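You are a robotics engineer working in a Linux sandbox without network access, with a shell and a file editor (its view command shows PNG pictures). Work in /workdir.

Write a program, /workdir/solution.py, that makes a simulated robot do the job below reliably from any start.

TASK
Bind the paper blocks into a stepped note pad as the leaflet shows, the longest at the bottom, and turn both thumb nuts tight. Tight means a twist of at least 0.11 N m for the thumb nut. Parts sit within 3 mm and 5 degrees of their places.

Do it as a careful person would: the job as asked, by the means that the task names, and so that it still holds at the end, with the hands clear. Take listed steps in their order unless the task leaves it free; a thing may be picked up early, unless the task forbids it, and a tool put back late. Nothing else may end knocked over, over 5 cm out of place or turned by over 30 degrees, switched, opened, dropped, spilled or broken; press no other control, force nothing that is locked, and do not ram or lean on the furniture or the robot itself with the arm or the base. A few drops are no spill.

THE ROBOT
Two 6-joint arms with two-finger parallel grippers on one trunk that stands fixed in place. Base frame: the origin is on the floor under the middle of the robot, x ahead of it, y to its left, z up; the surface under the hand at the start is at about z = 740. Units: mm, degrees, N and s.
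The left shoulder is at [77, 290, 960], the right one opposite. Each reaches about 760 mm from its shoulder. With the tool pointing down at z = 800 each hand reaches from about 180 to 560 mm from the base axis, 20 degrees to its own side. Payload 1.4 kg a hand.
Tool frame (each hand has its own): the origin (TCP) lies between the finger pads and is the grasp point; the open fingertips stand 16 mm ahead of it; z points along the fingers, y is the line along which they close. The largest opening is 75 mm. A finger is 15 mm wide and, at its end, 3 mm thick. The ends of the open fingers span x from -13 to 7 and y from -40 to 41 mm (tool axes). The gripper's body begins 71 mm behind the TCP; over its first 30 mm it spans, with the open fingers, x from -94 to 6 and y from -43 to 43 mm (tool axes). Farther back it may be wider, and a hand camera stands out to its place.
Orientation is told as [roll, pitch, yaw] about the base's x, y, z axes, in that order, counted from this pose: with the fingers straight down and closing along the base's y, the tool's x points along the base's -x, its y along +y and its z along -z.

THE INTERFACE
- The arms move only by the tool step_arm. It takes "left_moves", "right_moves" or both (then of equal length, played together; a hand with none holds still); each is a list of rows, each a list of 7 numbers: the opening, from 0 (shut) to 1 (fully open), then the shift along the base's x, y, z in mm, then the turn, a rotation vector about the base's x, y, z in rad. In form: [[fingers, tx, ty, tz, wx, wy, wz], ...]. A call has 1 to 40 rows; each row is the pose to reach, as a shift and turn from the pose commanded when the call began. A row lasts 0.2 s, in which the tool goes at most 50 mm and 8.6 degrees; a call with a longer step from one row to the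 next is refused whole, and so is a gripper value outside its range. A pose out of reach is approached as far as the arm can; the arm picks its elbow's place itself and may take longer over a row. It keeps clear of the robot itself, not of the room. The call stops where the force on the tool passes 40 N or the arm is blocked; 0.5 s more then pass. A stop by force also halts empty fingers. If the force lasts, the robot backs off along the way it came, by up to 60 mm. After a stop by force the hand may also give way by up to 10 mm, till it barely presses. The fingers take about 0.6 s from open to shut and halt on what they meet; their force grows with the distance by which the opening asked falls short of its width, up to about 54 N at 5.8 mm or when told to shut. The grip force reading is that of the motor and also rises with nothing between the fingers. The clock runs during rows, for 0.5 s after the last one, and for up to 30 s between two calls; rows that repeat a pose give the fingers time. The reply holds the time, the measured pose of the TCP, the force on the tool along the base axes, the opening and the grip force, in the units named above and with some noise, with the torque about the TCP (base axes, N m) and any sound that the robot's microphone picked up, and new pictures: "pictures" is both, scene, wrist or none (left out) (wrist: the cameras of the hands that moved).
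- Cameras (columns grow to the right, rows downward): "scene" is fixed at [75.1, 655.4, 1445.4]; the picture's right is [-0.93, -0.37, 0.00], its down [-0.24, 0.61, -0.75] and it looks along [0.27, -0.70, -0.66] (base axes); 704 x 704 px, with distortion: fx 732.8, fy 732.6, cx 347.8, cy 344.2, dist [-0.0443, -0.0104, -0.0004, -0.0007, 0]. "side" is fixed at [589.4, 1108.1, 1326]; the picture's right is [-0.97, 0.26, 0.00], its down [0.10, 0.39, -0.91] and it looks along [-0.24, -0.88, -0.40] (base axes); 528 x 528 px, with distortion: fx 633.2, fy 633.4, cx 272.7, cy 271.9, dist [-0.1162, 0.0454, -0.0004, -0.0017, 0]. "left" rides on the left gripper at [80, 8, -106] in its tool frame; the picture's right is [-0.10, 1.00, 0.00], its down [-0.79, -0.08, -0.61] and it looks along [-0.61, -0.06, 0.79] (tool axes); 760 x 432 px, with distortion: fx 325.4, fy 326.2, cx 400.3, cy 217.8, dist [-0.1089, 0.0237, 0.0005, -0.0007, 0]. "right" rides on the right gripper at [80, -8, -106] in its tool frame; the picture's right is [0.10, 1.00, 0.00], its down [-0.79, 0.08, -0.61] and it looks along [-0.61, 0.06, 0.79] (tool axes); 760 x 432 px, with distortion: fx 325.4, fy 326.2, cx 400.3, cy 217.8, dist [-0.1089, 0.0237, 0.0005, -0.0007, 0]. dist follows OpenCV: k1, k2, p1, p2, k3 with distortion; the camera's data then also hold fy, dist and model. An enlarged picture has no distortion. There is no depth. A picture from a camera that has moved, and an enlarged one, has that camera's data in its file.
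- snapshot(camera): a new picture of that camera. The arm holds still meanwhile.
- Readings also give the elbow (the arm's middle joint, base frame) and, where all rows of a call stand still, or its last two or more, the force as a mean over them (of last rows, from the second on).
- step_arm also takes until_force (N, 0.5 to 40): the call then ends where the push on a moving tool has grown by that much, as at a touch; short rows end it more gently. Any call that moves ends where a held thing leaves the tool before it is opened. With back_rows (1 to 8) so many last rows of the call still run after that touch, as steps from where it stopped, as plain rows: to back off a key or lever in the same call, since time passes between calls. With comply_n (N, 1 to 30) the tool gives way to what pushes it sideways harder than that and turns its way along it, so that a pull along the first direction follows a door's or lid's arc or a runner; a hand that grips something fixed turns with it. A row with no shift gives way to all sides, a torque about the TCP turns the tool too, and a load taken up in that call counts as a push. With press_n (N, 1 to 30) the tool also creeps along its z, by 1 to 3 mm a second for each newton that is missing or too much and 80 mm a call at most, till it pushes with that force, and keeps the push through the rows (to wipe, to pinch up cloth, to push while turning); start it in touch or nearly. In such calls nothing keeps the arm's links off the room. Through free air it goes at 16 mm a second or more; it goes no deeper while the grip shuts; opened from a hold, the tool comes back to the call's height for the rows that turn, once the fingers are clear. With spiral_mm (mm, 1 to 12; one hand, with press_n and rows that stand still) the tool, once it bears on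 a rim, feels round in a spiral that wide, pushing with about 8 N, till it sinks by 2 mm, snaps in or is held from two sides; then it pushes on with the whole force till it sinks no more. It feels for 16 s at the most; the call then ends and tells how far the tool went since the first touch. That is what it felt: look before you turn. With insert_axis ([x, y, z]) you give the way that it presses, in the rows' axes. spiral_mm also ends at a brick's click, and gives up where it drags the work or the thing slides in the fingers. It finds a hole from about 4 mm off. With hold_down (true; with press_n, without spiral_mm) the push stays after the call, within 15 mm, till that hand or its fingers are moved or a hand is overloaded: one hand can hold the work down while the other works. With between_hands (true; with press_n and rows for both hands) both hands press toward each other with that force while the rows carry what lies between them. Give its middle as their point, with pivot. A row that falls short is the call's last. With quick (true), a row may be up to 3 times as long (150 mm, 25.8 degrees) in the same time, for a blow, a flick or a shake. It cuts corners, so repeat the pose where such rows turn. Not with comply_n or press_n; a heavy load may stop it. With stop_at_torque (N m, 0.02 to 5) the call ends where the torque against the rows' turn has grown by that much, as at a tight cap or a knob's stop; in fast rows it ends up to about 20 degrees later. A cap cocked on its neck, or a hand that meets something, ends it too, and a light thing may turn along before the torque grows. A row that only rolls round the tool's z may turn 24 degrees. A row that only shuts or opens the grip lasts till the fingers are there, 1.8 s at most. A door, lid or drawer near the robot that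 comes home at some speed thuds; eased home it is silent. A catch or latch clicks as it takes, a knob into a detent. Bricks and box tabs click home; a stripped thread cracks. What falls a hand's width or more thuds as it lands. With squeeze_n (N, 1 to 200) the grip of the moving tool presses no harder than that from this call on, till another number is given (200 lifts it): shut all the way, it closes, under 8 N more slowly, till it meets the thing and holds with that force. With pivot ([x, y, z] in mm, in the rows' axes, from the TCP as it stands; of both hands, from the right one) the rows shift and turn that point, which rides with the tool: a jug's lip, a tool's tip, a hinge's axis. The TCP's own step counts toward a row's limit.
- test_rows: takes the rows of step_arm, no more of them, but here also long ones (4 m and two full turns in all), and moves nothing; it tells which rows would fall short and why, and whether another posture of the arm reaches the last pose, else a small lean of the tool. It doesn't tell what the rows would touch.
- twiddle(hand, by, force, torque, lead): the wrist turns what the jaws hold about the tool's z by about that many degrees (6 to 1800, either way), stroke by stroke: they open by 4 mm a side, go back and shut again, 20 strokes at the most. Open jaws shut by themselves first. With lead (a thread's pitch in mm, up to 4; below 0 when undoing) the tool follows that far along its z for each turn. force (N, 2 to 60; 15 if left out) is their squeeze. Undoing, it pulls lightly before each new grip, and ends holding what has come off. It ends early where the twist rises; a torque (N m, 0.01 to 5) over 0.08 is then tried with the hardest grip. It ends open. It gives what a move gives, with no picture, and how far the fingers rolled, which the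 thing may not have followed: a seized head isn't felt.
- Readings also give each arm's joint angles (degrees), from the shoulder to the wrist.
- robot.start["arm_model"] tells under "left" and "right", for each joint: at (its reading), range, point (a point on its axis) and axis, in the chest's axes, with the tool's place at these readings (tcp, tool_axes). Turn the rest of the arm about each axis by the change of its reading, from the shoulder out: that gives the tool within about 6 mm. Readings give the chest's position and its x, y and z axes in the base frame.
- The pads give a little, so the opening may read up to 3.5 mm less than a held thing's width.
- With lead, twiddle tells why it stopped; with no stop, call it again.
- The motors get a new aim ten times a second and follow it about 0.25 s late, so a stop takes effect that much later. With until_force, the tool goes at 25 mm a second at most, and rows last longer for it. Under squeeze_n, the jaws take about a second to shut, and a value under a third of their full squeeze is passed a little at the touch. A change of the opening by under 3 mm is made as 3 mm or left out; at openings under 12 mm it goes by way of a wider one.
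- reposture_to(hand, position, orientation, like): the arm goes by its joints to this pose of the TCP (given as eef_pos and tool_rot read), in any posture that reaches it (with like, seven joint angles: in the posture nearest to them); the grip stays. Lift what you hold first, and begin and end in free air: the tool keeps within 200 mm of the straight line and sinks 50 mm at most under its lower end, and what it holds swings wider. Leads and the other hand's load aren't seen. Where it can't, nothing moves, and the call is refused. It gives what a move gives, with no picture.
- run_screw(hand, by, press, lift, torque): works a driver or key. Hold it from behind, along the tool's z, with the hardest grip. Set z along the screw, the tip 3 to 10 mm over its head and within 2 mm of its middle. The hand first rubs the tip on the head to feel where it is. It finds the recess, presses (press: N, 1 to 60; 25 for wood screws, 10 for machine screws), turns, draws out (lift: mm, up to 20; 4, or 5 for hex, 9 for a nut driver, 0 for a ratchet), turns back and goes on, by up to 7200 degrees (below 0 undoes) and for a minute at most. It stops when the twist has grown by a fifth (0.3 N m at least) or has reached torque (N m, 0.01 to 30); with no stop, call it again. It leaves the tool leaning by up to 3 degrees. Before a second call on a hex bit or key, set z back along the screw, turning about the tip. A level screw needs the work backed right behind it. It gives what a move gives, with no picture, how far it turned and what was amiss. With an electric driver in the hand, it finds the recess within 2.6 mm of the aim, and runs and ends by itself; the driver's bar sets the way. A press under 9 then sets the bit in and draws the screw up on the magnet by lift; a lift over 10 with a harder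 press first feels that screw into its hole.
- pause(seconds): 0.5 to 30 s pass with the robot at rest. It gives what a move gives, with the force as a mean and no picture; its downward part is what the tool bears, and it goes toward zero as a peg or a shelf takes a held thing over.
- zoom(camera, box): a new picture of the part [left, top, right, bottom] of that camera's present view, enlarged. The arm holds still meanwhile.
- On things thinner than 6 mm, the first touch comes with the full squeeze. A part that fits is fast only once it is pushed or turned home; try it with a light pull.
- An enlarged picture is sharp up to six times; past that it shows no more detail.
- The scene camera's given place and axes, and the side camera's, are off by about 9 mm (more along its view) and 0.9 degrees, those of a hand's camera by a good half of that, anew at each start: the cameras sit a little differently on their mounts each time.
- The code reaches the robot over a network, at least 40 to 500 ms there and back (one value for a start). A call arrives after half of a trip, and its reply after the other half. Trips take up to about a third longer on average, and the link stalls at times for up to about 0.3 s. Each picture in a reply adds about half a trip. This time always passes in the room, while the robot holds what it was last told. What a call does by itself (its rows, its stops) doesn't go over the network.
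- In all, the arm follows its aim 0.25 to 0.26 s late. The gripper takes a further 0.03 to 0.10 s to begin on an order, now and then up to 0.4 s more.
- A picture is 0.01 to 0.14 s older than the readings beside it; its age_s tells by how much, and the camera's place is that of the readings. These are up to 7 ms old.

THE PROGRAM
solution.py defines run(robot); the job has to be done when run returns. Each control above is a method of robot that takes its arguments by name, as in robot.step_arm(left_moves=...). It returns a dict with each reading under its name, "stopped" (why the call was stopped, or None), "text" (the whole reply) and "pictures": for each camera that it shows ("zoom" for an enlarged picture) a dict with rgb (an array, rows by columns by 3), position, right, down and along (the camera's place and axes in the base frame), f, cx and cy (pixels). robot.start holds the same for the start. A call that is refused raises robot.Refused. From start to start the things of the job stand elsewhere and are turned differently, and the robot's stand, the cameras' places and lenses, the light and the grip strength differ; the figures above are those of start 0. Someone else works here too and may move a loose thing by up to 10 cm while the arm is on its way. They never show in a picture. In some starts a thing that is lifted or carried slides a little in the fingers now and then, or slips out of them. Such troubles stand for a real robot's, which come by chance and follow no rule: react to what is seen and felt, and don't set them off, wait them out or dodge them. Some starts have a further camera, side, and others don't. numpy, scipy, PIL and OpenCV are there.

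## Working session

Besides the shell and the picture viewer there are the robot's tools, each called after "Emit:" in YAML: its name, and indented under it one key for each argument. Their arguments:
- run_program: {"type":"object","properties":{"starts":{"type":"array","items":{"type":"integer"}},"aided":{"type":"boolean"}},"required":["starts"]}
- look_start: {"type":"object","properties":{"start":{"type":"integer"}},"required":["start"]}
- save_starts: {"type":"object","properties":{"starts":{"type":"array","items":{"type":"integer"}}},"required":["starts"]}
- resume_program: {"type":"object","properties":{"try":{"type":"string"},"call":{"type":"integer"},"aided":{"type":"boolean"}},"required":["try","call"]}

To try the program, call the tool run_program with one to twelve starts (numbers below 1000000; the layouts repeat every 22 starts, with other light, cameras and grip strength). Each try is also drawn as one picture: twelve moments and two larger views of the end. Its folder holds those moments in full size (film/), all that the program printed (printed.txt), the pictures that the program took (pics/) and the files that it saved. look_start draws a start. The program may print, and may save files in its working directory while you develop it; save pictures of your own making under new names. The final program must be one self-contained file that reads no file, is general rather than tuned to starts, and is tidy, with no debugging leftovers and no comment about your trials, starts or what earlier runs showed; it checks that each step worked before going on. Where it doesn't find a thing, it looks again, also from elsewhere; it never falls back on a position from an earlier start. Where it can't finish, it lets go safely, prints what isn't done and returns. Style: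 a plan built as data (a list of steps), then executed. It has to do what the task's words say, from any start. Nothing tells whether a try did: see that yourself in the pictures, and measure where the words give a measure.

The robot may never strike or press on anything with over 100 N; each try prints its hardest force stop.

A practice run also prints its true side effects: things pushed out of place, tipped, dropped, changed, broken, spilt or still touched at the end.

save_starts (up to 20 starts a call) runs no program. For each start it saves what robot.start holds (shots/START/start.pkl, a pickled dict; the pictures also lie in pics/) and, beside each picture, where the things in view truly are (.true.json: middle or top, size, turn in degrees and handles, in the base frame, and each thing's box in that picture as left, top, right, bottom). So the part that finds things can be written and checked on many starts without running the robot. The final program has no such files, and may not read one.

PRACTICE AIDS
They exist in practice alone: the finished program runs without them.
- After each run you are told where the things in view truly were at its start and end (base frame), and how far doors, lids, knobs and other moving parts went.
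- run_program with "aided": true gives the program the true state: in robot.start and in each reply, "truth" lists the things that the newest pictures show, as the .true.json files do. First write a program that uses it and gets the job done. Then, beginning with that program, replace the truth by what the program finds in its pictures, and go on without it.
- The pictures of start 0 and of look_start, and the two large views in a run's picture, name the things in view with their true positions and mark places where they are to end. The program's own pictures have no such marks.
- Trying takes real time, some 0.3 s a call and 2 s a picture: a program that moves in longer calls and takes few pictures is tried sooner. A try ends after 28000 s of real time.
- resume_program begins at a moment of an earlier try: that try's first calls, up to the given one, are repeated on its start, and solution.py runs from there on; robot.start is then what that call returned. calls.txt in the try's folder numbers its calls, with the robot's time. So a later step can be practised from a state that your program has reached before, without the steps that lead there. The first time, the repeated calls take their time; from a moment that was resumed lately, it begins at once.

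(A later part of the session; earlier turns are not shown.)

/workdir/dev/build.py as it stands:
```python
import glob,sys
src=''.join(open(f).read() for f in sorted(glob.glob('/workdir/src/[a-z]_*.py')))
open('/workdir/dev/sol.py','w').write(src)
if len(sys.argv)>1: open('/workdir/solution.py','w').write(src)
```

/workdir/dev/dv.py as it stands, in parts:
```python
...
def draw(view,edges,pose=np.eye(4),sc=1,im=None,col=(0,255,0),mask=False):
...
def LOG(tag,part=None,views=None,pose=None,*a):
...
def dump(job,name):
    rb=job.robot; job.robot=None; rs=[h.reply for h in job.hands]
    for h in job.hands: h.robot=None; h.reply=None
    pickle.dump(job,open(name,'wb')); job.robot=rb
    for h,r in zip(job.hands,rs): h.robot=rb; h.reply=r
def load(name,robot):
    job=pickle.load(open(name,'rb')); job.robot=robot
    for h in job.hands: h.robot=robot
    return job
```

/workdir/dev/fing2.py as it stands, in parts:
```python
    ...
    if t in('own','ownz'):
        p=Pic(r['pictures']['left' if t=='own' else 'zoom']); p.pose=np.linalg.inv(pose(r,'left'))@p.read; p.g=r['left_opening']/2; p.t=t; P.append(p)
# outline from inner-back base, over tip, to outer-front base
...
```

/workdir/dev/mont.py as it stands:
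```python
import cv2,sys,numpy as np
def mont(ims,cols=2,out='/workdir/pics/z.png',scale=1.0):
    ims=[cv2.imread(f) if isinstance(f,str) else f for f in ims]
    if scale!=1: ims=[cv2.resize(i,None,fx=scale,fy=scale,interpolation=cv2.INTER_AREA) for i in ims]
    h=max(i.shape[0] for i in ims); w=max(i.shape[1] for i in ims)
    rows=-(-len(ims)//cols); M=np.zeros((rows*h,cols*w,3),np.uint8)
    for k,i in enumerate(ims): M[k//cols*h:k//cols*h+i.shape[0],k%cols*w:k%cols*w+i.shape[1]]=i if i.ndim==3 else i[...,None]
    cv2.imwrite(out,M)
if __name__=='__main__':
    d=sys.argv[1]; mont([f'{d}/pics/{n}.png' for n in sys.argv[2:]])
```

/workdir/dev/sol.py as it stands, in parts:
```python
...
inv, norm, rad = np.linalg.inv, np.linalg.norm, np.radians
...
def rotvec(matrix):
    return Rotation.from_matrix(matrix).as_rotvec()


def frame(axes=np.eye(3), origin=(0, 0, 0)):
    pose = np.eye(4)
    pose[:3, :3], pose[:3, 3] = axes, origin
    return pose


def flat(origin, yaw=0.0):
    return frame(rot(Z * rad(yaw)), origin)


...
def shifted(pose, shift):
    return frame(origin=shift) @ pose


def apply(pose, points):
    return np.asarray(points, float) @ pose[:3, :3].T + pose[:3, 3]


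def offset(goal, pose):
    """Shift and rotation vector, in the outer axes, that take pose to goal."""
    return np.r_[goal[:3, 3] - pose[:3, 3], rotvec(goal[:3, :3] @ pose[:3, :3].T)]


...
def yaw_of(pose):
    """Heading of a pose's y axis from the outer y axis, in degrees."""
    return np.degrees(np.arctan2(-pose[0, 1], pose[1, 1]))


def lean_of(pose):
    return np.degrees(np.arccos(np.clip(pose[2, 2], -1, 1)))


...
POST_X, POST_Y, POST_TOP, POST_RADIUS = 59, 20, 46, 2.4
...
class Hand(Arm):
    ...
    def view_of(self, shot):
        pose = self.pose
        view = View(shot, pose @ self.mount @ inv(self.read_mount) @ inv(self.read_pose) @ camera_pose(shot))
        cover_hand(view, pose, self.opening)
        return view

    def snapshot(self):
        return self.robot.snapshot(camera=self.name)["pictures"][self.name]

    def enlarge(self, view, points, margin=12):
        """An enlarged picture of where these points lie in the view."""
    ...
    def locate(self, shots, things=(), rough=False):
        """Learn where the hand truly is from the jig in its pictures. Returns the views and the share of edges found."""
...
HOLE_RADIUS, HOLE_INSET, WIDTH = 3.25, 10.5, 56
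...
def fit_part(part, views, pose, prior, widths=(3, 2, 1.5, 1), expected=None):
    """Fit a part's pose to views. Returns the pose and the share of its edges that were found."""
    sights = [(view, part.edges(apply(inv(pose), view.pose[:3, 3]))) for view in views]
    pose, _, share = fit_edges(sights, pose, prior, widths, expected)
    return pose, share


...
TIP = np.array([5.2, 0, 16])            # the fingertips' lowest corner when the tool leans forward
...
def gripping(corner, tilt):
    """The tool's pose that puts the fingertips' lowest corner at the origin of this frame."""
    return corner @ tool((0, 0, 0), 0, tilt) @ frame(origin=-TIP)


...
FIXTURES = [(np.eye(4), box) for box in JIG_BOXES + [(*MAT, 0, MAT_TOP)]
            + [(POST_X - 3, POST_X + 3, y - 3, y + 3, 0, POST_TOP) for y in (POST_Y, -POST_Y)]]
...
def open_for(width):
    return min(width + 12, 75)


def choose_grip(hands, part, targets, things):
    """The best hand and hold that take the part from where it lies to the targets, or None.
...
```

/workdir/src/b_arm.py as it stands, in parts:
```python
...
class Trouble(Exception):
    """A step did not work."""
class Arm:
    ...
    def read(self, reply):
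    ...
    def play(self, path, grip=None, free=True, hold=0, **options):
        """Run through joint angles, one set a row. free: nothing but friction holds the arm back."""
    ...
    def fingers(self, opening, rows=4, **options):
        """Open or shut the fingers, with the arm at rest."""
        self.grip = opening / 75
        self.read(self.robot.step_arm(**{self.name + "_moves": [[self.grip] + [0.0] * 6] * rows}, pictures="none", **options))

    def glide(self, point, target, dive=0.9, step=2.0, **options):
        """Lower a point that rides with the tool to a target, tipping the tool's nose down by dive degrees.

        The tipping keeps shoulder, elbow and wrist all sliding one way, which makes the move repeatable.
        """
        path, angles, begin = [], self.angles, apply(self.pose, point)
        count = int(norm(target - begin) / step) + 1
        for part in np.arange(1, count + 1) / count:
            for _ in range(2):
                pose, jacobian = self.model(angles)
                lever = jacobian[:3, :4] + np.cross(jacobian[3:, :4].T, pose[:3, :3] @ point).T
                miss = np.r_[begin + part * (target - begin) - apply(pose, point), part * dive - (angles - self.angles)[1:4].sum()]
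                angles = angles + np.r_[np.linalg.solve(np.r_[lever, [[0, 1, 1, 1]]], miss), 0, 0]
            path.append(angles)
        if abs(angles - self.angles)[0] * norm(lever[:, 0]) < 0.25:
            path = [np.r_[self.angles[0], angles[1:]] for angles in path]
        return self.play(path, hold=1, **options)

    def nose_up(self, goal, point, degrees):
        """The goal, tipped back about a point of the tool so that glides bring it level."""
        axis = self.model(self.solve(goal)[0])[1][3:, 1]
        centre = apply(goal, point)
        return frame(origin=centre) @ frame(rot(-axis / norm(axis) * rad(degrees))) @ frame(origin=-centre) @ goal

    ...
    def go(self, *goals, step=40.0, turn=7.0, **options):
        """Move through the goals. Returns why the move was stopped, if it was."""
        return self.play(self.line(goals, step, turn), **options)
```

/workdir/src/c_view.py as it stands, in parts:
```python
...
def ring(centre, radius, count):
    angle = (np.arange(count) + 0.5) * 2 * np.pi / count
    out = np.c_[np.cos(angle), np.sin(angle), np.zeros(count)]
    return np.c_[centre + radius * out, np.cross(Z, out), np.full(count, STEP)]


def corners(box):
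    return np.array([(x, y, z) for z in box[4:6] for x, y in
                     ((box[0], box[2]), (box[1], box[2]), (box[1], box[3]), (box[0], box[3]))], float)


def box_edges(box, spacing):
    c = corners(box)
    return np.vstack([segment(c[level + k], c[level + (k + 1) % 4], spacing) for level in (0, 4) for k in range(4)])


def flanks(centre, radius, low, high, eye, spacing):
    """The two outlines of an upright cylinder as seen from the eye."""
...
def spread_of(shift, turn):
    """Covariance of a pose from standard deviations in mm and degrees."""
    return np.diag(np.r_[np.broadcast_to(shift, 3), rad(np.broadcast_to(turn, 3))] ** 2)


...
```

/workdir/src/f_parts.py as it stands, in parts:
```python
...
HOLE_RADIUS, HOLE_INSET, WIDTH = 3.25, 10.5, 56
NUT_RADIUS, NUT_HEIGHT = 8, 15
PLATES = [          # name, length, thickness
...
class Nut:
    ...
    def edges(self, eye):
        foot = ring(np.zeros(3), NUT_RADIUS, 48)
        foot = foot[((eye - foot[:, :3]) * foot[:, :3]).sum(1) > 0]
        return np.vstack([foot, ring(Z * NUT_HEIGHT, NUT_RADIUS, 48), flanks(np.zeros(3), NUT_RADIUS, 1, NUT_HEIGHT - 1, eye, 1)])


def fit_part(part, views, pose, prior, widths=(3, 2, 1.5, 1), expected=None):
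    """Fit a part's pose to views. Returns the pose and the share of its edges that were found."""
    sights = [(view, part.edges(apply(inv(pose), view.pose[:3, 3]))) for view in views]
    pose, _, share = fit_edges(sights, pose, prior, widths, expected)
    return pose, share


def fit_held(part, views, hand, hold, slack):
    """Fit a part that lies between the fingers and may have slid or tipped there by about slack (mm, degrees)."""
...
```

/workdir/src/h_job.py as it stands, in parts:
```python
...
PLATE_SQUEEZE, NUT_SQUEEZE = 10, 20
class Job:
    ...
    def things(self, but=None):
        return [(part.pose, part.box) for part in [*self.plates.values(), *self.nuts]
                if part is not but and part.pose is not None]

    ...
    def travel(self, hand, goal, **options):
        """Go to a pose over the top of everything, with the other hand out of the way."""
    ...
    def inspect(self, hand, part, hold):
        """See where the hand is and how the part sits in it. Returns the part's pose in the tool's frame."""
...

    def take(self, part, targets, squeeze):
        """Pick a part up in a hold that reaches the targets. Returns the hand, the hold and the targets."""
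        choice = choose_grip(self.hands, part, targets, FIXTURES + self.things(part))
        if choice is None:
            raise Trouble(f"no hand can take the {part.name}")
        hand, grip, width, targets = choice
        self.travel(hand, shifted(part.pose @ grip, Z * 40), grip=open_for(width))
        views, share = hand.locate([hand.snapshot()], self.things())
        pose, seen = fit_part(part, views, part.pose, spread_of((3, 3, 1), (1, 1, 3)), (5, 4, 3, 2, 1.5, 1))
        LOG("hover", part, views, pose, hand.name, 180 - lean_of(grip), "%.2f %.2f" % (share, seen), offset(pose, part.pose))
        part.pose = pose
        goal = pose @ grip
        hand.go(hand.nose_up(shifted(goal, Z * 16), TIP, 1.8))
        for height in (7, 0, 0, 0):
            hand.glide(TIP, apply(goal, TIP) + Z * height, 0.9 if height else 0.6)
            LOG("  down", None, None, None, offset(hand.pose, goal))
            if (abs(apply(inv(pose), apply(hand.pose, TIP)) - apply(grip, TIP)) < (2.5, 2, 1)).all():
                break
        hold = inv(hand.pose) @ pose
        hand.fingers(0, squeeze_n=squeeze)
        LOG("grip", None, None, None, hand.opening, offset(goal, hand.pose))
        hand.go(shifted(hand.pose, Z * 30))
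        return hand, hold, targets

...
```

Emit:
run_program:
  starts: [1]

```text
start 1: the program ran to its end; ended at 501 s after 201 calls; force stops 0; side effects: none; picture: runs/022_start1/film.png
truly, at the start (base frame, mm): purple paper block middle [522.0, 113.0, 755.0], turned -89.0 degrees; blue paper block middle [526.0, -175.0, 755.0], turned -91.0 degrees; teal paper block middle [530.0, -95.0, 755.0], turned -89.0 degrees; green paper block middle [534.0, 196.0, 755.0], turned -91.0 degrees; yellow paper block middle [538.0, -259.0, 755.0], turned -89.0 degrees; orange paper block middle [385.0, 115.0, 755.0], turned -91.0 degrees; red paper block middle [389.0, -176.0, 755.0], turned -89.0 degrees; pink paper block middle [551.0, 287.0, 755.0], turned -91.0 degrees; front cover middle [397.0, 196.0, 755.0], turned -89.0 degrees; binding bar middle [361.0, -16.0, 742.0], turned -143.0 degrees; thumb nut middle [315.0, 48.0, 747.0], turned -88.0 degrees; thumb nut middle [301.0, -56.0, 747.0], turned -61.0 degrees; green tape roll middle [455.0, 400.0, 747.0], turned -90.0 degrees; back board middle [493.0, 10.0, 763.0], turned -90.0 degrees; blue tape roll middle [390.0, 475.0, 747.0], turned -90.0 degrees; red tape roll middle [552.0, 400.0, 747.0], turned -90.0 degrees
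truly, at the end (base frame, mm): purple paper block middle [522.0, 113.0, 755.0], turned -89.0 degrees; blue paper block middle [526.0, -175.0, 755.0], turned -91.0 degrees; teal paper block middle [530.0, -95.0, 755.0], turned -89.0 degrees; green paper block middle [534.0, 196.0, 755.0], turned -91.0 degrees; yellow paper block middle [538.0, -259.0, 755.0], turned -89.0 degrees; orange paper block middle [385.0, 115.0, 755.0], turned -91.0 degrees; red paper block middle [389.0, -176.0, 755.0], turned -89.0 degrees; pink paper block middle [551.0, 287.0, 755.0], turned -91.0 degrees; front cover middle [397.0, 196.0, 755.0], turned -89.0 degrees; binding bar middle [361.0, -16.0, 742.0], turned -143.0 degrees; thumb nut middle [315.0, 48.0, 747.0], turned -88.0 degrees; thumb nut middle [301.0, -56.0, 747.0], turned -61.0 degrees; back board middle [493.0, 10.0, 763.0], turned -90.0 degrees; leaflet middle [691.0, 10.0, 873.0], turned -90.0 degrees; red tape roll middle [552.0, 400.0, 747.0], turned -90.0 degrees; green tape roll middle [455.0, 400.0, 747.0], turned -90.0 degrees
plain mean [-0.01  0.39 -0.74 -0.09  0.11  0.15 -0.04  0.09 -0.1   0.6   0.05  0.35] 
      rms [0.97 0.6  1.69 0.7  0.79 1.13 0.41 0.55 0.66 0.79 0.85 0.69]
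comply mean [-0.18  0.21 -0.59 -0.14 -0.15 -0.21  0.18  0.14 -0.04  0.22 -0.02  0.01] 
      rms [0.75 0.79 1.33 0.63 0.72 0.68 0.36 0.8  0.52 0.56 0.48 0.66]
slow mean [-0.14  0.04 -0.46 -0.03  0.02  0.36 -0.02  0.05 -0.15  0.17 -0.14  0.48] 
      rms [0.82 0.83 1.02 0.38 0.88 0.64 0.56 0.72 0.61 0.56 0.69 0.69]
both mean [-0.45  0.14 -0.14 -0.36  0.19  0.24 -0.07  0.13  0.94 -0.1  -0.02  0.16] 
      rms [0.86 0.62 0.79 0.56 0.42 0.64 0.83 0.51 1.17 0.4  0.34 0.86]
[ 3.19 -1.12  2.66 -0.   -0.    0.  ] [0.14 0.51 0.15 0.19 0.18 0.12]
```

```bash
cd /workdir; python3 - <<'E'
s=open('src/b_arm.py').read()
s=s.replace("def glide(self, point, target, dive=0.9, step=2.0, **options):","def glide(self, point, target, dive=0.8, step=0.6, **options):")
s=s.replace("return self.play(path, hold=1, **options)","return self.play(path, hold=1, comply_n=30, **options)")
open('src/b_arm.py','w').write(s)
s=open('src/h_job.py').read()
a=s.index("    def take(")
s=s[:a]+'''    def take(self, part, hand, grip, width, squeeze):
        """Pick a part up with this hold on it. Returns the part's pose in the tool's frame."""
        self.travel(hand, shifted(part.pose @ grip, Z * 40), grip=open_for(width))
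        views, share = hand.locate([hand.snapshot()], self.things())
        pose, seen = fit_part(part, views, part.pose, spread_of((3, 3, 1), (1, 1, 3)), (5, 4, 3, 2, 1.5, 1))
        LOG("hover", part, views, pose, hand.name, 180 - lean_of(grip), "%.2f %.2f" % (share, seen), offset(pose, part.pose))
        part.pose = pose
        goal = pose @ grip
        hand.go(hand.nose_up(shifted(goal, Z * 16), TIP, 1.8))
        for height in (7, 0, 0, 0):
            hand.glide(TIP, apply(goal, TIP) + Z * height, step=1.2)
            LOG("  down", None, None, None, offset(hand.pose, goal))
            if (abs(apply(inv(pose), apply(hand.pose, TIP)) - apply(grip, TIP)) < (2.5, 2, 1)).all():
                break
        hold = inv(hand.pose) @ pose
        hand.fingers(0, squeeze_n=squeeze)
        LOG("grip", None, None, None, hand.opening, offset(goal, hand.pose))
        hand.go(shifted(hand.pose, Z * 30))
        return hold

    def lower_onto_posts(self, hand, part, hold, seat, depth):
        """Lower a held part, in line with its seat, till the posts' tips are this deep in its holes. Returns the hold."""
        spot = apply(seat, part.holes) * (1, 1, 0)

        def goal(height):
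            return shifted(seat, Z * (height - seat[2, 3])) @ inv(hold)

        self.travel(hand, goal(POST_TOP + 14))
        hold = self.inspect(hand, part, hold)
        for _ in range(6):
            hand.go(hand.nose_up(goal(POST_TOP + 13), apply(hold, part.holes), 1.8))
            hand.glide(apply(hold, part.holes), spot + Z * (POST_TOP + 7), step=1.2)
            hold = self.inspect(hand, part, hold)
            hand.glide(apply(hold, part.holes), spot + Z * (POST_TOP + 2.5))
            LOG("  glide", None, None, None, apply(hand.pose @ hold, part.holes), hand.motors[2])
            hand.glide(apply(hold, part.holes), spot + Z * (POST_TOP - depth - 3), free=False)
            LOG("  glide", None, None, None, apply(hand.pose @ hold, part.holes), hand.motors[2])
            hold = self.inspect(hand, part, hold)
            if apply(part.pose, part.holes)[2] < POST_TOP - depth:
                return hold
        raise Trouble(f"the {part.name} does not go onto the posts")

    def thread(self, part):
        """Put a plate over the posts and down on the stack."""
        seat = flat(np.array([POST_X, 0, self.level]) - part.holes)
        hand, grip, width, (seat, _) = choose_grip(self.hands, part, [seat, shifted(seat, Z * (POST_TOP + 12 - self.level))], FIXTURES + self.things(part))
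        hold = self.take(part, hand, grip, width, PLATE_SQUEEZE)
        hold = self.lower_onto_posts(hand, part, hold, seat, 2.2)
        tips = -apply(inv(hold), TIP)[2]
        low = self.level + max(tips + 1.5, 0.5)
        if low < part.pose[2, 3] - 1.5:
            hand.go(shifted(seat, Z * (low - self.level)) @ inv(hold), step=3, free=False)
        hand.fingers(open_for(WIDTH))
        hand.go(shifted(hand.pose, Z * 50))
        part.pose = seat
        views, share = hand.locate([hand.snapshot()], self.things())
        pose, seen = fit_part(part, views, seat, spread_of(1.5, 1.5))
        LOG("placed", part, views, pose, "%.2f %.2f" % (share, seen), offset(pose, seat))
        self.level += part.thickness
'''
open('src/h_job.py','w').write(s)
E
python3 dev/build.py
cat > solution.py <<'E'
import sys; sys.path.insert(0,'/workdir/dev')
from dv import *
def run(robot):
    job=load('/workdir/runs/019_start1/stack.pkl',robot)
    for h in job.hands:
        h.friction=np.array([0.13, 0.5, 0.2, 0.25, 0.2, 0.2]); h.lag_doubt=np.diag(np.r_[[1.5] * 3, [0.003] * 3, 0.3 * h.friction] ** 2)
    p=job.plates['binding bar']; p.pose=flat((34,5,34),1); job.level=34
    job.thread(p)
    h=job.hands[0]; n=job.nuts[0]; n.pose=flat((315-493,38,.85),-40); job.nuts[1].pose=flat((301-493,-66,0.5))
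    hold=job.take(n,h,gripping(flat((-2.5,0,2.5)),36),16,15)
    seat=flat((59,20,39),10)
    job.travel(h,shifted(seat,Z*21)@inv(hold)); hold=job.inspect(h,n,hold)
    job.hold=hold; dump(job,'nut.pkl')
E
```

```text
(no output)
```

Emit:
resume_program:
  try: "runs/019_start1"
  call: 259

```text
start 1: the program ran to its end; ended at 417 s after 35 calls; force stops 0; side effects: pad nut a is still touched; picture: runs/023_start1/film.png
truly, at the start (base frame, mm): purple paper block middle [522.0, 113.0, 755.0], turned -89.0 degrees; blue paper block middle [526.0, -175.0, 755.0], turned -91.0 degrees; teal paper block middle [530.0, -95.0, 755.0], turned -89.0 degrees; green paper block middle [534.0, 196.0, 755.0], turned -91.0 degrees; yellow paper block middle [538.0, -259.0, 755.0], turned -89.0 degrees; orange paper block middle [385.0, 115.0, 755.0], turned -91.0 degrees; red paper block middle [389.0, -176.0, 755.0], turned -89.0 degrees; pink paper block middle [551.0, 287.0, 755.0], turned -91.0 degrees; front cover middle [397.0, 196.0, 755.0], turned -89.0 degrees; binding bar middle [361.0, -16.0, 742.0], turned -143.0 degrees; thumb nut middle [315.0, 48.0, 747.0], turned -88.0 degrees; thumb nut middle [301.0, -56.0, 747.0], turned -61.0 degrees; green tape roll middle [455.0, 400.0, 747.0], turned -90.0 degrees; back board middle [493.0, 10.0, 763.0], turned -90.0 degrees; blue tape roll middle [390.0, 475.0, 747.0], turned -90.0 degrees; red tape roll middle [552.0, 400.0, 747.0], turned -90.0 degrees
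truly, at the end (base frame, mm): purple paper block middle [495.0, 12.0, 749.0], turned -90.0 degrees; blue paper block middle [500.0, 10.0, 752.0], turned -90.0 degrees; teal paper block middle [503.0, 11.0, 755.0], turned -90.0 degrees; green paper block middle [508.0, 11.0, 758.0], turned -90.0 degrees; yellow paper block middle [512.0, 10.0, 761.0], turned -90.0 degrees; orange paper block middle [516.0, 12.0, 764.0], turned -91.0 degrees; red paper block middle [520.0, 11.0, 767.0], turned -90.0 degrees; pink paper block middle [524.0, 11.0, 770.0], turned -91.0 degrees; front cover middle [527.0, 10.0, 773.0], turned -90.0 degrees; binding bar middle [552.0, 10.0, 776.0], turned -90.0 degrees; thumb nut middle [552.0, 30.0, 804.0], turned -38.0 degrees; thumb nut middle [301.0, -56.0, 747.0], turned -61.0 degrees; back board middle [493.0, 10.0, 763.0], turned -90.0 degrees; leaflet middle [691.0, 10.0, 873.0], turned -90.0 degrees; red tape roll middle [552.0, 400.0, 747.0], turned -90.0 degrees; green tape roll middle [455.0, 400.0, 747.0], turned -90.0 degrees
```

```bash
cd /workdir; cat runs/023_start1/log.txt; tail -2 runs/023_start1/calls.txt; python3 -c "
import sys,glob; sys.path.insert(0,'dev')
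from mont import mont
mont(sorted(glob.glob('runs/023_start1/dbg/*.jpg'))[-2:],cols=1)"
```

```text
hover #1 bindin left 36.00 0.66 0.81 [ 0.1  0.2 -0.5  0.1 -0.3  0.1]
  down   [-0.4 -0.6  9.6 -0.3 -0.5 -0.2]
  down   [-0.5  0.3  1.6  0.3  0.3 -0.1]
  down   [ 0.  -0.6  0.3  0.8  1.  -0.2]
grip   55.00 [-0.1  0.6 -0.8 -0.8 -1.   0.2]
inspect #2 bindin 0.62 0.81 slip [-0.4 -1.6 -0.9  0.1  0.4 -0.1] at [59.5 -1.  57.9  0.4  0.4 -0. ]
inspect #3 bindin 0.63 0.83 slip [ 0.1  0.6 -0.5 -0.1  0.1 -0.1] at [59.1  0.6 55.2 -1.  -0.7  0.1]
  glide   [57.9 -0.  49.7] 61.83
  glide   [59.   0.3 41.5] 60.88
inspect #4 bindin 0.61 0.80 slip [-0.5  0.1  0.2  0.1  0.3  0.2] at [58.5  0.4 41.8 -0.3  0.6  0.4]
placed #5 bindin 0.45 0.80 [ 0.5 -0.2 -0.2  0.1 -0.4 -0.3]
hover #6 thumb  left 36.00 0.67 0.74 [-0.2  0.4 -0.6 -0.3 -0.4 -0. ]
  down   [-0.5  1.   6.2 -0.4 -0.7 -0.4]
  down   [-1.8  2.4 -1.2  0.5  0.3 -0.5]
  down   [-0.   0.   0.   1.3  1.  -0.9]
grip   15.20 [ 0.4 -0.1  0.9 -1.3 -1.1  0.7]
inspect #7 thumb  0.62 0.73 slip [ 9.  -1.2 -2.4  0.3  1.9  0.1] at [67.4 21.  54.3  0.2  2.2  9.9]
293 416.6 s snapshot
294 416.9 s zoom
```

View /workdir/pics/z.png

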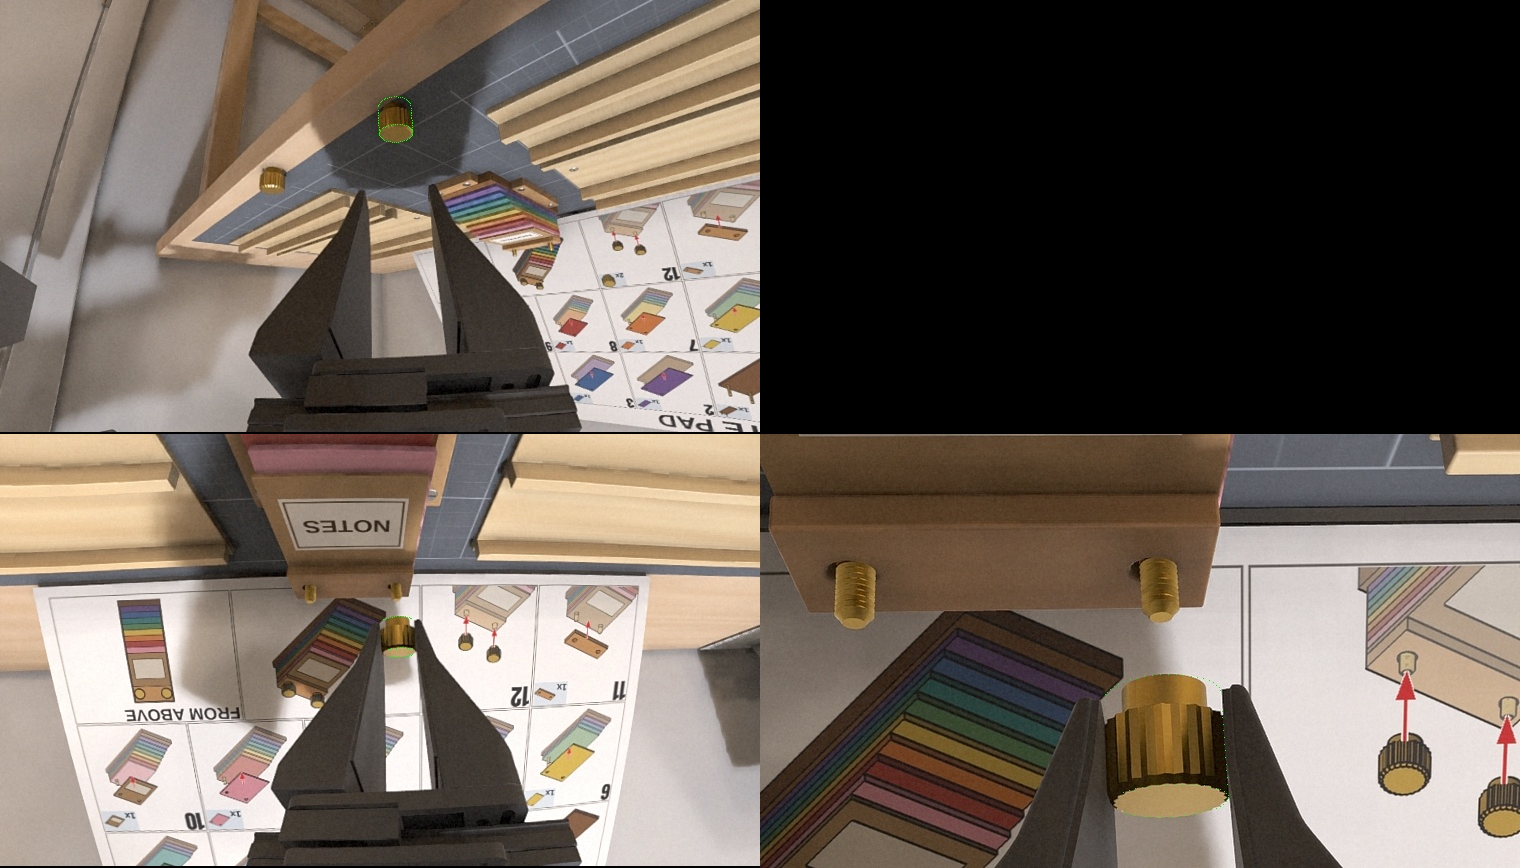

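```bash
cd /workdir; ls runs/023_start1/pics | tail -4; cat >> dev/dv.py <<'E'
def shot_of(f):
    d=json.load(open(f[:-4]+'.json')); d['rgb']=cv2.imread(f)[...,::-1].copy(); return d
E
cat > dev/n4.py <<'E'
from dv import *
job=load('/workdir/runs/023_start1/nut.pkl',None); h=job.hands[0]
fs=sorted(glob.glob('/workdir/runs/023_start1/pics/*.png'))[-2:]
print(json.load(open(fs[1][:-4]+'.json')))
views,share=h.locate([shot_of(f) for f in fs],job.things(job.nuts[0])); print(share)
v=views[1]; eye=v.pose[:3,3]; print(eye)
ims=[]
for c in (5,):
  pose=flat((59,20.3,56.8))
  e=np.vstack([ring(Z*15,8,80),ring(Z*c,8,80),ring(Z*0,5.5,60)])
  im=draw(v,e,pose,sc=2)
  e=np.vstack([ring(np.array([59,y,z]),r,30) for y in(20,-20) for z,r in((46,1.5),(45,2.5),(39,3.25))]+[box_edges((48,70,-28,28,34,39),1)])
  ims.append(draw(v,e,im=im,sc=2,col=(255,0,0)))
mont(ims,cols=1)
E
cd dev; python3 n4.py
```

```text
334_left.json
334_left.png
335_zoom.json
335_zoom.png
{'position': [425.5, 24.8, 860.8], 'right': [-0.0552, 0.996, 0.0699], 'down': [0.3788, -0.0439, 0.9244], 'along': [0.9238, 0.0774, -0.3749], 'f': 1140.0, 'cx': 413.7, 'cy': 365.4, 'age_s': 0.038}
0.6234237329342511
[-77.11   8.66 116.5 ]
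```

View /workdir/pics/z.png

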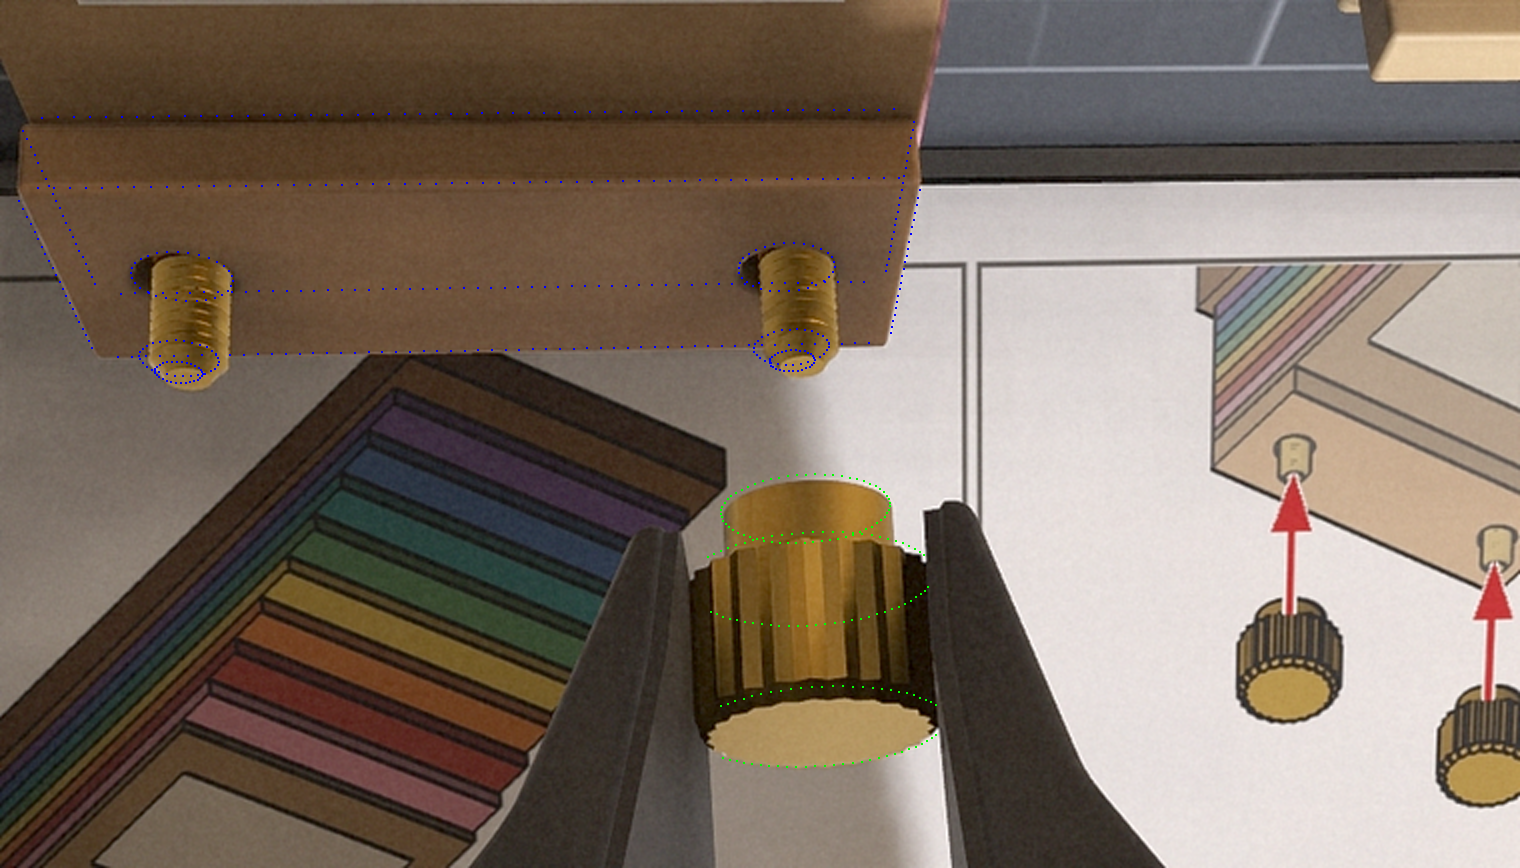

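```bash
cd /workdir; python3 - <<'E'
s=open('src/f_parts.py').read()
a=s.index("        foot = ring("); b=s.index("def fit_part")
s=s[:a]+'''        rims = np.vstack([ring(np.zeros(3), COLLAR_RADIUS, 36), ring(Z * COLLAR_HEIGHT, NUT_RADIUS - 0.15, 48)])
        edges = np.vstack([rims[((eye - rims[:, :3]) * rims[:, :3] * (1, 1, 0)).sum(1) > 0],
                           flanks(np.zeros(3), COLLAR_RADIUS, 0, COLLAR_HEIGHT, eye, 0.7)])
        sight = eye - edges[:, :3]
        under = edges[:, :2] + sight[:, :2] * (COLLAR_HEIGHT - edges[:, 2:3]) / np.maximum(sight[:, 2:], 1e-3)
        return np.vstack([edges[norm(under, axis=1) > NUT_RADIUS - 0.3], ring(Z * NUT_HEIGHT, NUT_RADIUS - 0.7, 48),
                          flanks(np.zeros(3), NUT_RADIUS - 0.1, COLLAR_HEIGHT, NUT_HEIGHT - 1, eye, 1)])


'''+s[b:]
s=s.replace("NUT_RADIUS, NUT_HEIGHT = 8, 15","NUT_RADIUS, NUT_HEIGHT, COLLAR_RADIUS, COLLAR_HEIGHT = 8, 15, 5.5, 5")
open('src/f_parts.py','w').write(s)
E
python3 dev/build.py
cat > dev/n4.py <<'E'
from dv import *
job=load('/workdir/runs/023_start1/nut.pkl',None); h=job.hands[0]; n=job.nuts[0]
fs=sorted(glob.glob('/workdir/runs/023_start1/pics/*.png'))[-2:]
views,share=h.locate([shot_of(f) for f in fs],job.things(job.nuts[0])); print(share)
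for d in ((0,0,0),(2,0,-1),(-2,0,1),(3,0,2)):
    p0=shifted(flat((59,20.3,56.8),10),d)
    pose,seen=fit_held(n,views,h,inv(h.pose)@p0,5); print(pose[:3,3],np.degrees(rotvec(pose[:3,:3])),seen)
v=views[1]
mont([draw(v,n.edges(apply(inv(pose),v.pose[:3,3])),pose,sc=2)[400:,500:1200]],cols=1)
E
cd dev; python3 n4.py
```

```text
0.6234237329342511
[58.77 20.41 57.18] [ 0.27  1.28 10.07] 0.7965400691942982
[58.71 20.4  57.2 ] [ 0.27  1.29 10.07] 0.7966942418197029
[58.71 20.4  57.2 ] [ 0.28  1.28 10.07] 0.7965091864735756
[58.77 20.41 57.18] [ 0.28  1.26 10.07] 0.7967651818502143
```

View /workdir/pics/z.png

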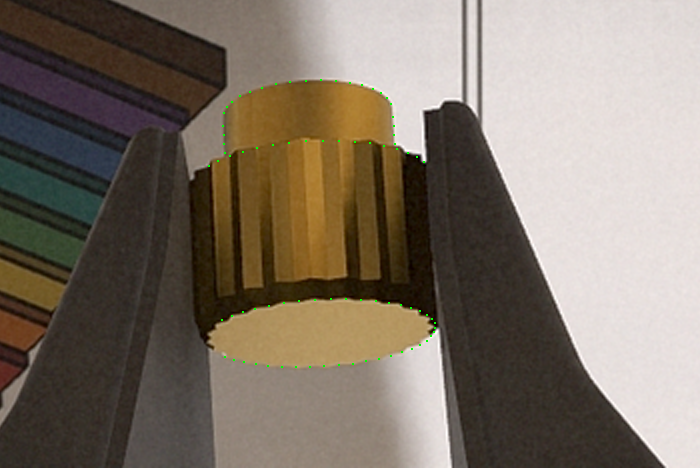

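```bash
cd /workdir; cat > solution.py <<'E'
import sys; sys.path.insert(0,'/workdir/dev')
from dv import *
def run(robot):
    job=load('/workdir/runs/023_start1/nut.pkl',robot); h=job.hands[0]; n=job.nuts[0]
    hold=inv(h.pose)@flat((58.7,20.4,57.2),10)
    def st(tag):
        r=h.reply; LOG(tag,None,None,None,apply(h.pose@hold,np.zeros(3)),'yaw %.0f q3 %.0f'%(yaw_of(h.pose),h.motors[2]),'F',np.array(r['left_wrist_force']),'T',str(r['left_torque']),r['left_opening'],r['stopped'],r['text'][r['text'].find('sound'):][:80] if 'sound' in r['text'] else '')
    seat=flat((59,20.3,39),5)
    try: hold=job.lower_onto_posts(h,n,hold,seat,-0.7)
    except Trouble as e: print(e)
    st('on'); print(h.reply['text'])
    z=n.pose[2,3]
    def swing(a,b,z,**k):
        return h.go(*[flat((59,20.3,z),y)@inv(hold) for y in np.linspace(a,b,int(abs(a-b)/6.5)+2)],**k)
    for i in range(6):
        swing(5,-65,z-1.5,free=False); st('turned'); job.inspect(h,n,hold); z=n.pose[2,3]
        h.fingers(25); st('open')
        swing(-65,5,z); st('back')
        views,share=h.locate([h.snapshot()],job.things()); views+= [h.view_of(h.enlarge(views[0],corners((45,70,0,40,39,62))))]
        pose,seen=fit_part(n,views,flat((59,20.3,z)),spread_of((.7,.7,2),2)); LOG('free',n,views,pose,pose[:3,3],seen)
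        h.fingers(0,squeeze_n=15); st('shut')
    job.hold=hold; dump(job,'nut.pkl')
E
```

```text
(no output)
```

Emit:
resume_program:
  try: "runs/023_start1"
  call: 294

```text
start 1: the program ran to its end; ended at 510 s after 59 calls; force stops 0; side effects: pad nut a is still touched; picture: runs/024_start1/film.png
truly, at the start (base frame, mm): purple paper block middle [522.0, 113.0, 755.0], turned -89.0 degrees; blue paper block middle [526.0, -175.0, 755.0], turned -91.0 degrees; teal paper block middle [530.0, -95.0, 755.0], turned -89.0 degrees; green paper block middle [534.0, 196.0, 755.0], turned -91.0 degrees; yellow paper block middle [538.0, -259.0, 755.0], turned -89.0 degrees; orange paper block middle [385.0, 115.0, 755.0], turned -91.0 degrees; red paper block middle [389.0, -176.0, 755.0], turned -89.0 degrees; pink paper block middle [551.0, 287.0, 755.0], turned -91.0 degrees; front cover middle [397.0, 196.0, 755.0], turned -89.0 degrees; binding bar middle [361.0, -16.0, 742.0], turned -143.0 degrees; thumb nut middle [315.0, 48.0, 747.0], turned -88.0 degrees; thumb nut middle [301.0, -56.0, 747.0], turned -61.0 degrees; green tape roll middle [455.0, 400.0, 747.0], turned -90.0 degrees; back board middle [493.0, 10.0, 763.0], turned -90.0 degrees; blue tape roll middle [390.0, 475.0, 747.0], turned -90.0 degrees; red tape roll middle [552.0, 400.0, 747.0], turned -90.0 degrees
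truly, at the end (base frame, mm): purple paper block middle [496.0, 12.0, 749.0], turned -91.0 degrees; blue paper block middle [501.0, 11.0, 752.0], turned -90.0 degrees; teal paper block middle [504.0, 12.0, 755.0], turned -91.0 degrees; green paper block middle [509.0, 11.0, 758.0], turned -90.0 degrees; yellow paper block middle [513.0, 11.0, 761.0], turned -90.0 degrees; orange paper block middle [517.0, 12.0, 764.0], turned -92.0 degrees; red paper block middle [521.0, 11.0, 767.0], turned -91.0 degrees; pink paper block middle [524.0, 11.0, 770.0], turned -91.0 degrees; front cover middle [528.0, 11.0, 773.0], turned -90.0 degrees; binding bar middle [553.0, 11.0, 776.0], turned -90.0 degrees; thumb nut middle [553.0, 30.0, 790.0], turned -99.0 degrees; thumb nut middle [301.0, -56.0, 747.0], turned -61.0 degrees; back board middle [493.0, 10.0, 763.0], turned -90.0 degrees; leaflet middle [691.0, 10.0, 873.0], turned -90.0 degrees; red tape roll middle [552.0, 400.0, 747.0], turned -90.0 degrees; green tape roll middle [455.0, 400.0, 747.0], turned -90.0 degrees
time: 430.5
left_eef_pos: [546.4, 36.8, 796.2]
left_tool_rot: [1.1, -30.9, 2.3]
left_wrist_force: [-2.6, 1.6, 0.4]
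left_torque: [-0.01, -0.01, 0.03]
left_opening: 15.2
left_finger_force: 12.4
left_joint angles: [31.4, 57.0, 0.0, 64.2, 32.9, 107.5, 30.0]
left_elbow: [266.1, 174.0, 1104.0]
right_eef_pos: [248.4, -300.7, 967.6]
right_tool_rot: [1.0, 1.0, -2.4]
right_wrist_force: [0.2, 0.0, -0.3]
right_torque: [-0.01, -0.02, -0.06]
right_opening: 68.2
right_finger_force: 0.0
right_joint angles: [-1.3, -7.7, 0.0, 114.8, 73.9, 89.0, 1.0]
right_elbow: [44.9, -300.1, 1222.0]
left joints allow a turn about the tool's z of: [150.0, -90.0]
chest position: [-0.0, -0.0, 959.8]
chest axes: [[1.0, 0.0, 0.0], [0.0, 1.0, 0.0], [0.0, 0.0, 1.0]]
```

```bash
cd /workdir; cat runs/024_start1/log.txt | cut -c1-150; python3 -c "
import sys,glob; sys.path.insert(0,'dev')
from mont import mont
import cv2
fs=sorted(glob.glob('runs/024_start1/dbg/*.jpg'))
mont([cv2.imread(fs[k])[:,760:] for k in (2,3,4,6,-2,-1)],cols=2)"
```

```text
inspect #1 thumb  0.64 0.80 slip [-0.1 -0.  -0.1  0.4  1.3  0. ] at [57.7 19.9 58.3  0.3  1.5  4.9]
inspect #2 thumb  0.67 0.78 slip [-0.1  0.1  0.1  0.   0.   0.1] at [58.5 20.8 55.2 -0.4 -0.6  5.1]
  glide   [57.5 20.7 49.1] 66.17
  glide   [57.9 20.7 44.1] 64.13
inspect #3 thumb  0.67 0.80 slip [ 0.  -0.1 -0.1 -0.1 -0.6  0. ] at [58.2 20.8 44.1  0.4  0.2  5. ]
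on   [58.2 20.8 44.1] yaw 4 q3 64 F [-2.6  1.6  0.4] T [-0.01, -0.01, 0.03] 15.20 None 
turned   [58.4 21.  44. ] yaw -66 q3 61 F [ 2.4 -1.7  1.1] T [0.05, 0.01, 0.01] 15.20 None 
inspect #4 thumb  0.65 0.80 slip [-0.2  0.8 -0.1 -0.   0.3  0.1] at [ 59.4  21.7  44.2   0.5   0.7 -64.3]
open   [58.7 21.3 44. ] yaw -66 q3 60 F [-1.9  0.2  0.2] T [0.04, 0.0, 0.01] 25.30 None 
back   [59.2 20.6 44.8] yaw 4 q3 65 F [-1.1  0.7 -0.2] T [0.0, 0.02, -0.02] 25.30 None 
free #5 thumb  [59.  20.6 44. ] 0.75
shut   [58.6 20.9 44. ] yaw 4 q3 64 F [-0.8 -0.6  1.8] T [-0.01, -0.03, 0.0] 15.40 None 
turned   [58.  20.5 43. ] yaw -66 q3 61 F [-3.   0.   0.1] T [-0.02, -0.04, 0.0] 15.40 None 
inspect #6 thumb  0.64 0.77 slip [ 0.1  1.2  0.4 -0.   0.6 -0. ] at [ 59.4  21.   43.9   0.4   1.  -64.5]
open   [58.3 20.4 43.3] yaw -66 q3 61 F [-1.4  1.8 -0.1] T [0.02, 0.03, 0.01] 25.50 None 
back   [59.8 19.9 43.9] yaw 4 q3 64 F [-0.7  0.3  0.7] T [0.0, -0.01, -0.01] 25.50 None 
free #7 thumb  [58.8 20.5 44. ] 0.74
shut   [59.4 20.9 42.7] yaw 4 q3 64 F [ 0.9 -0.3  0. ] T [0.01, -0.03, 0.0] 15.40 None 
turned   [58.  20.3 42.2] yaw -66 q3 62 F [-2.   0.9 -0.5] T [0.04, 0.01, 0.02] 15.40 None 
inspect #8 thumb  0.65 0.76 slip [-0.9  1.2  1.1 -0.1  1.   0.1] at [ 58.9  21.5  43.8   0.4   0.8 -64.8]
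open   [58.6 19.8 43.1] yaw -66 q3 61 F [-1.6  1.8  0.3] T [0.07, 0.01, 0.03] 24.40 None 
back   [58.6 20.5 45. ] yaw 4 q3 65 F [ 3.9 -3.4 -1. ] T [0.06, 0.09, -0.04] 24.40 None 
free #9 thumb  [58.4 20.7 43.8] 0.74
shut   [58.2 20.7 42. ] yaw 4 q3 65 F [-1.2  1.1 -0.1] T [-0.05, -0.06, -0.02] 15.20 None 
turned   [58.1 20.8 41.1] yaw -66 q3 61 F [-2.7 -0.1  0.5] T [0.05, -0.06, 0.05] 15.20 None 
inspect #10 thumb  0.64 0.82 slip [0.1 1.1 2.4 0.1 0.4 0.1] at [ 59.4  21.2  43.8   0.5   0.7 -64.5]
open   [58.4 20.6 41.7] yaw -66 q3 61 F [-1.4 -0.3 -0.4] T [0.0, 0.03, 0.06] 25.30 None 
back   [59.4 19.8 42.6] yaw 4 q3 64 F [ 4.2 -2.5  0.5] T [0.04, 0.05, -0.04] 25.30 None 
free #11 thumb  [58.9 20.2 43.7] 0.76
shut   [59.1 20.8 42.1] yaw 4 q3 64 F [ 0.3 -1.3  1.1] T [-0.07, 0.03, -0.03] 15.40 None 
turned   [58.2 20.2 41.7] yaw -66 q3 61 F [-1.6  0.5  0.4] T [0.07, 0.0, 0.02] 15.40 None 
inspect #12 thumb  0.64 0.79 slip [-0.9  1.3  1.2 -0.1  0.7  0. ] at [ 59.3  21.4  43.5   0.4   0.8 -64.5]
open   [59.  20.  40.6] yaw -66 q3 61 F [ 0.8 -0.8  0.5] T [-0.01, 0.0, -0.01] 25.30 None 
back   [58.9 21.6 42.4] yaw 4 q3 65 F [-7.   4.9  0.6] T [-0.02, -0.12, 0.06] 25.30 None 
free #13 thumb  [59.  20.6 43.8] 0.62
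shut   [57.7 20.4 40.8] yaw 4 q3 65 F [ 1.2  0.6 -0.2] T [-0.02, 0.0, -0.02] 15.60 None 
turned   [57.9 22.3 40.2] yaw -66 q3 61 F [-6.5  1.2  1.9] T [0.05, -0.05, 0.07] 15.40 None 
inspect #14 thumb  0.64 0.77 slip [1.2 0.7 2.9 0.  0.3 0. ] at [ 59.3  21.4  43.3   0.5   0.9 -64.8]
open   [58.6 21.7 41.7] yaw -66 q3 61 F [-1.2  0.6  0.1] T [0.03, 0.01, -0.01] 24.40 None 
back   [59.4 19.  43.1] yaw 4 q3 64 F [-2.9  1.4  0.3] T [-0.01, -0.02, -0.02] 24.40 None 
free #15 thumb  [58.7 20.7 43.4] 0.75
shut   [58.7 20.2 41.8] yaw 4 q3 64 F [0.5 1.4 0.1] T [-0.04, 0.04, -0.03] 15.20 None 
```

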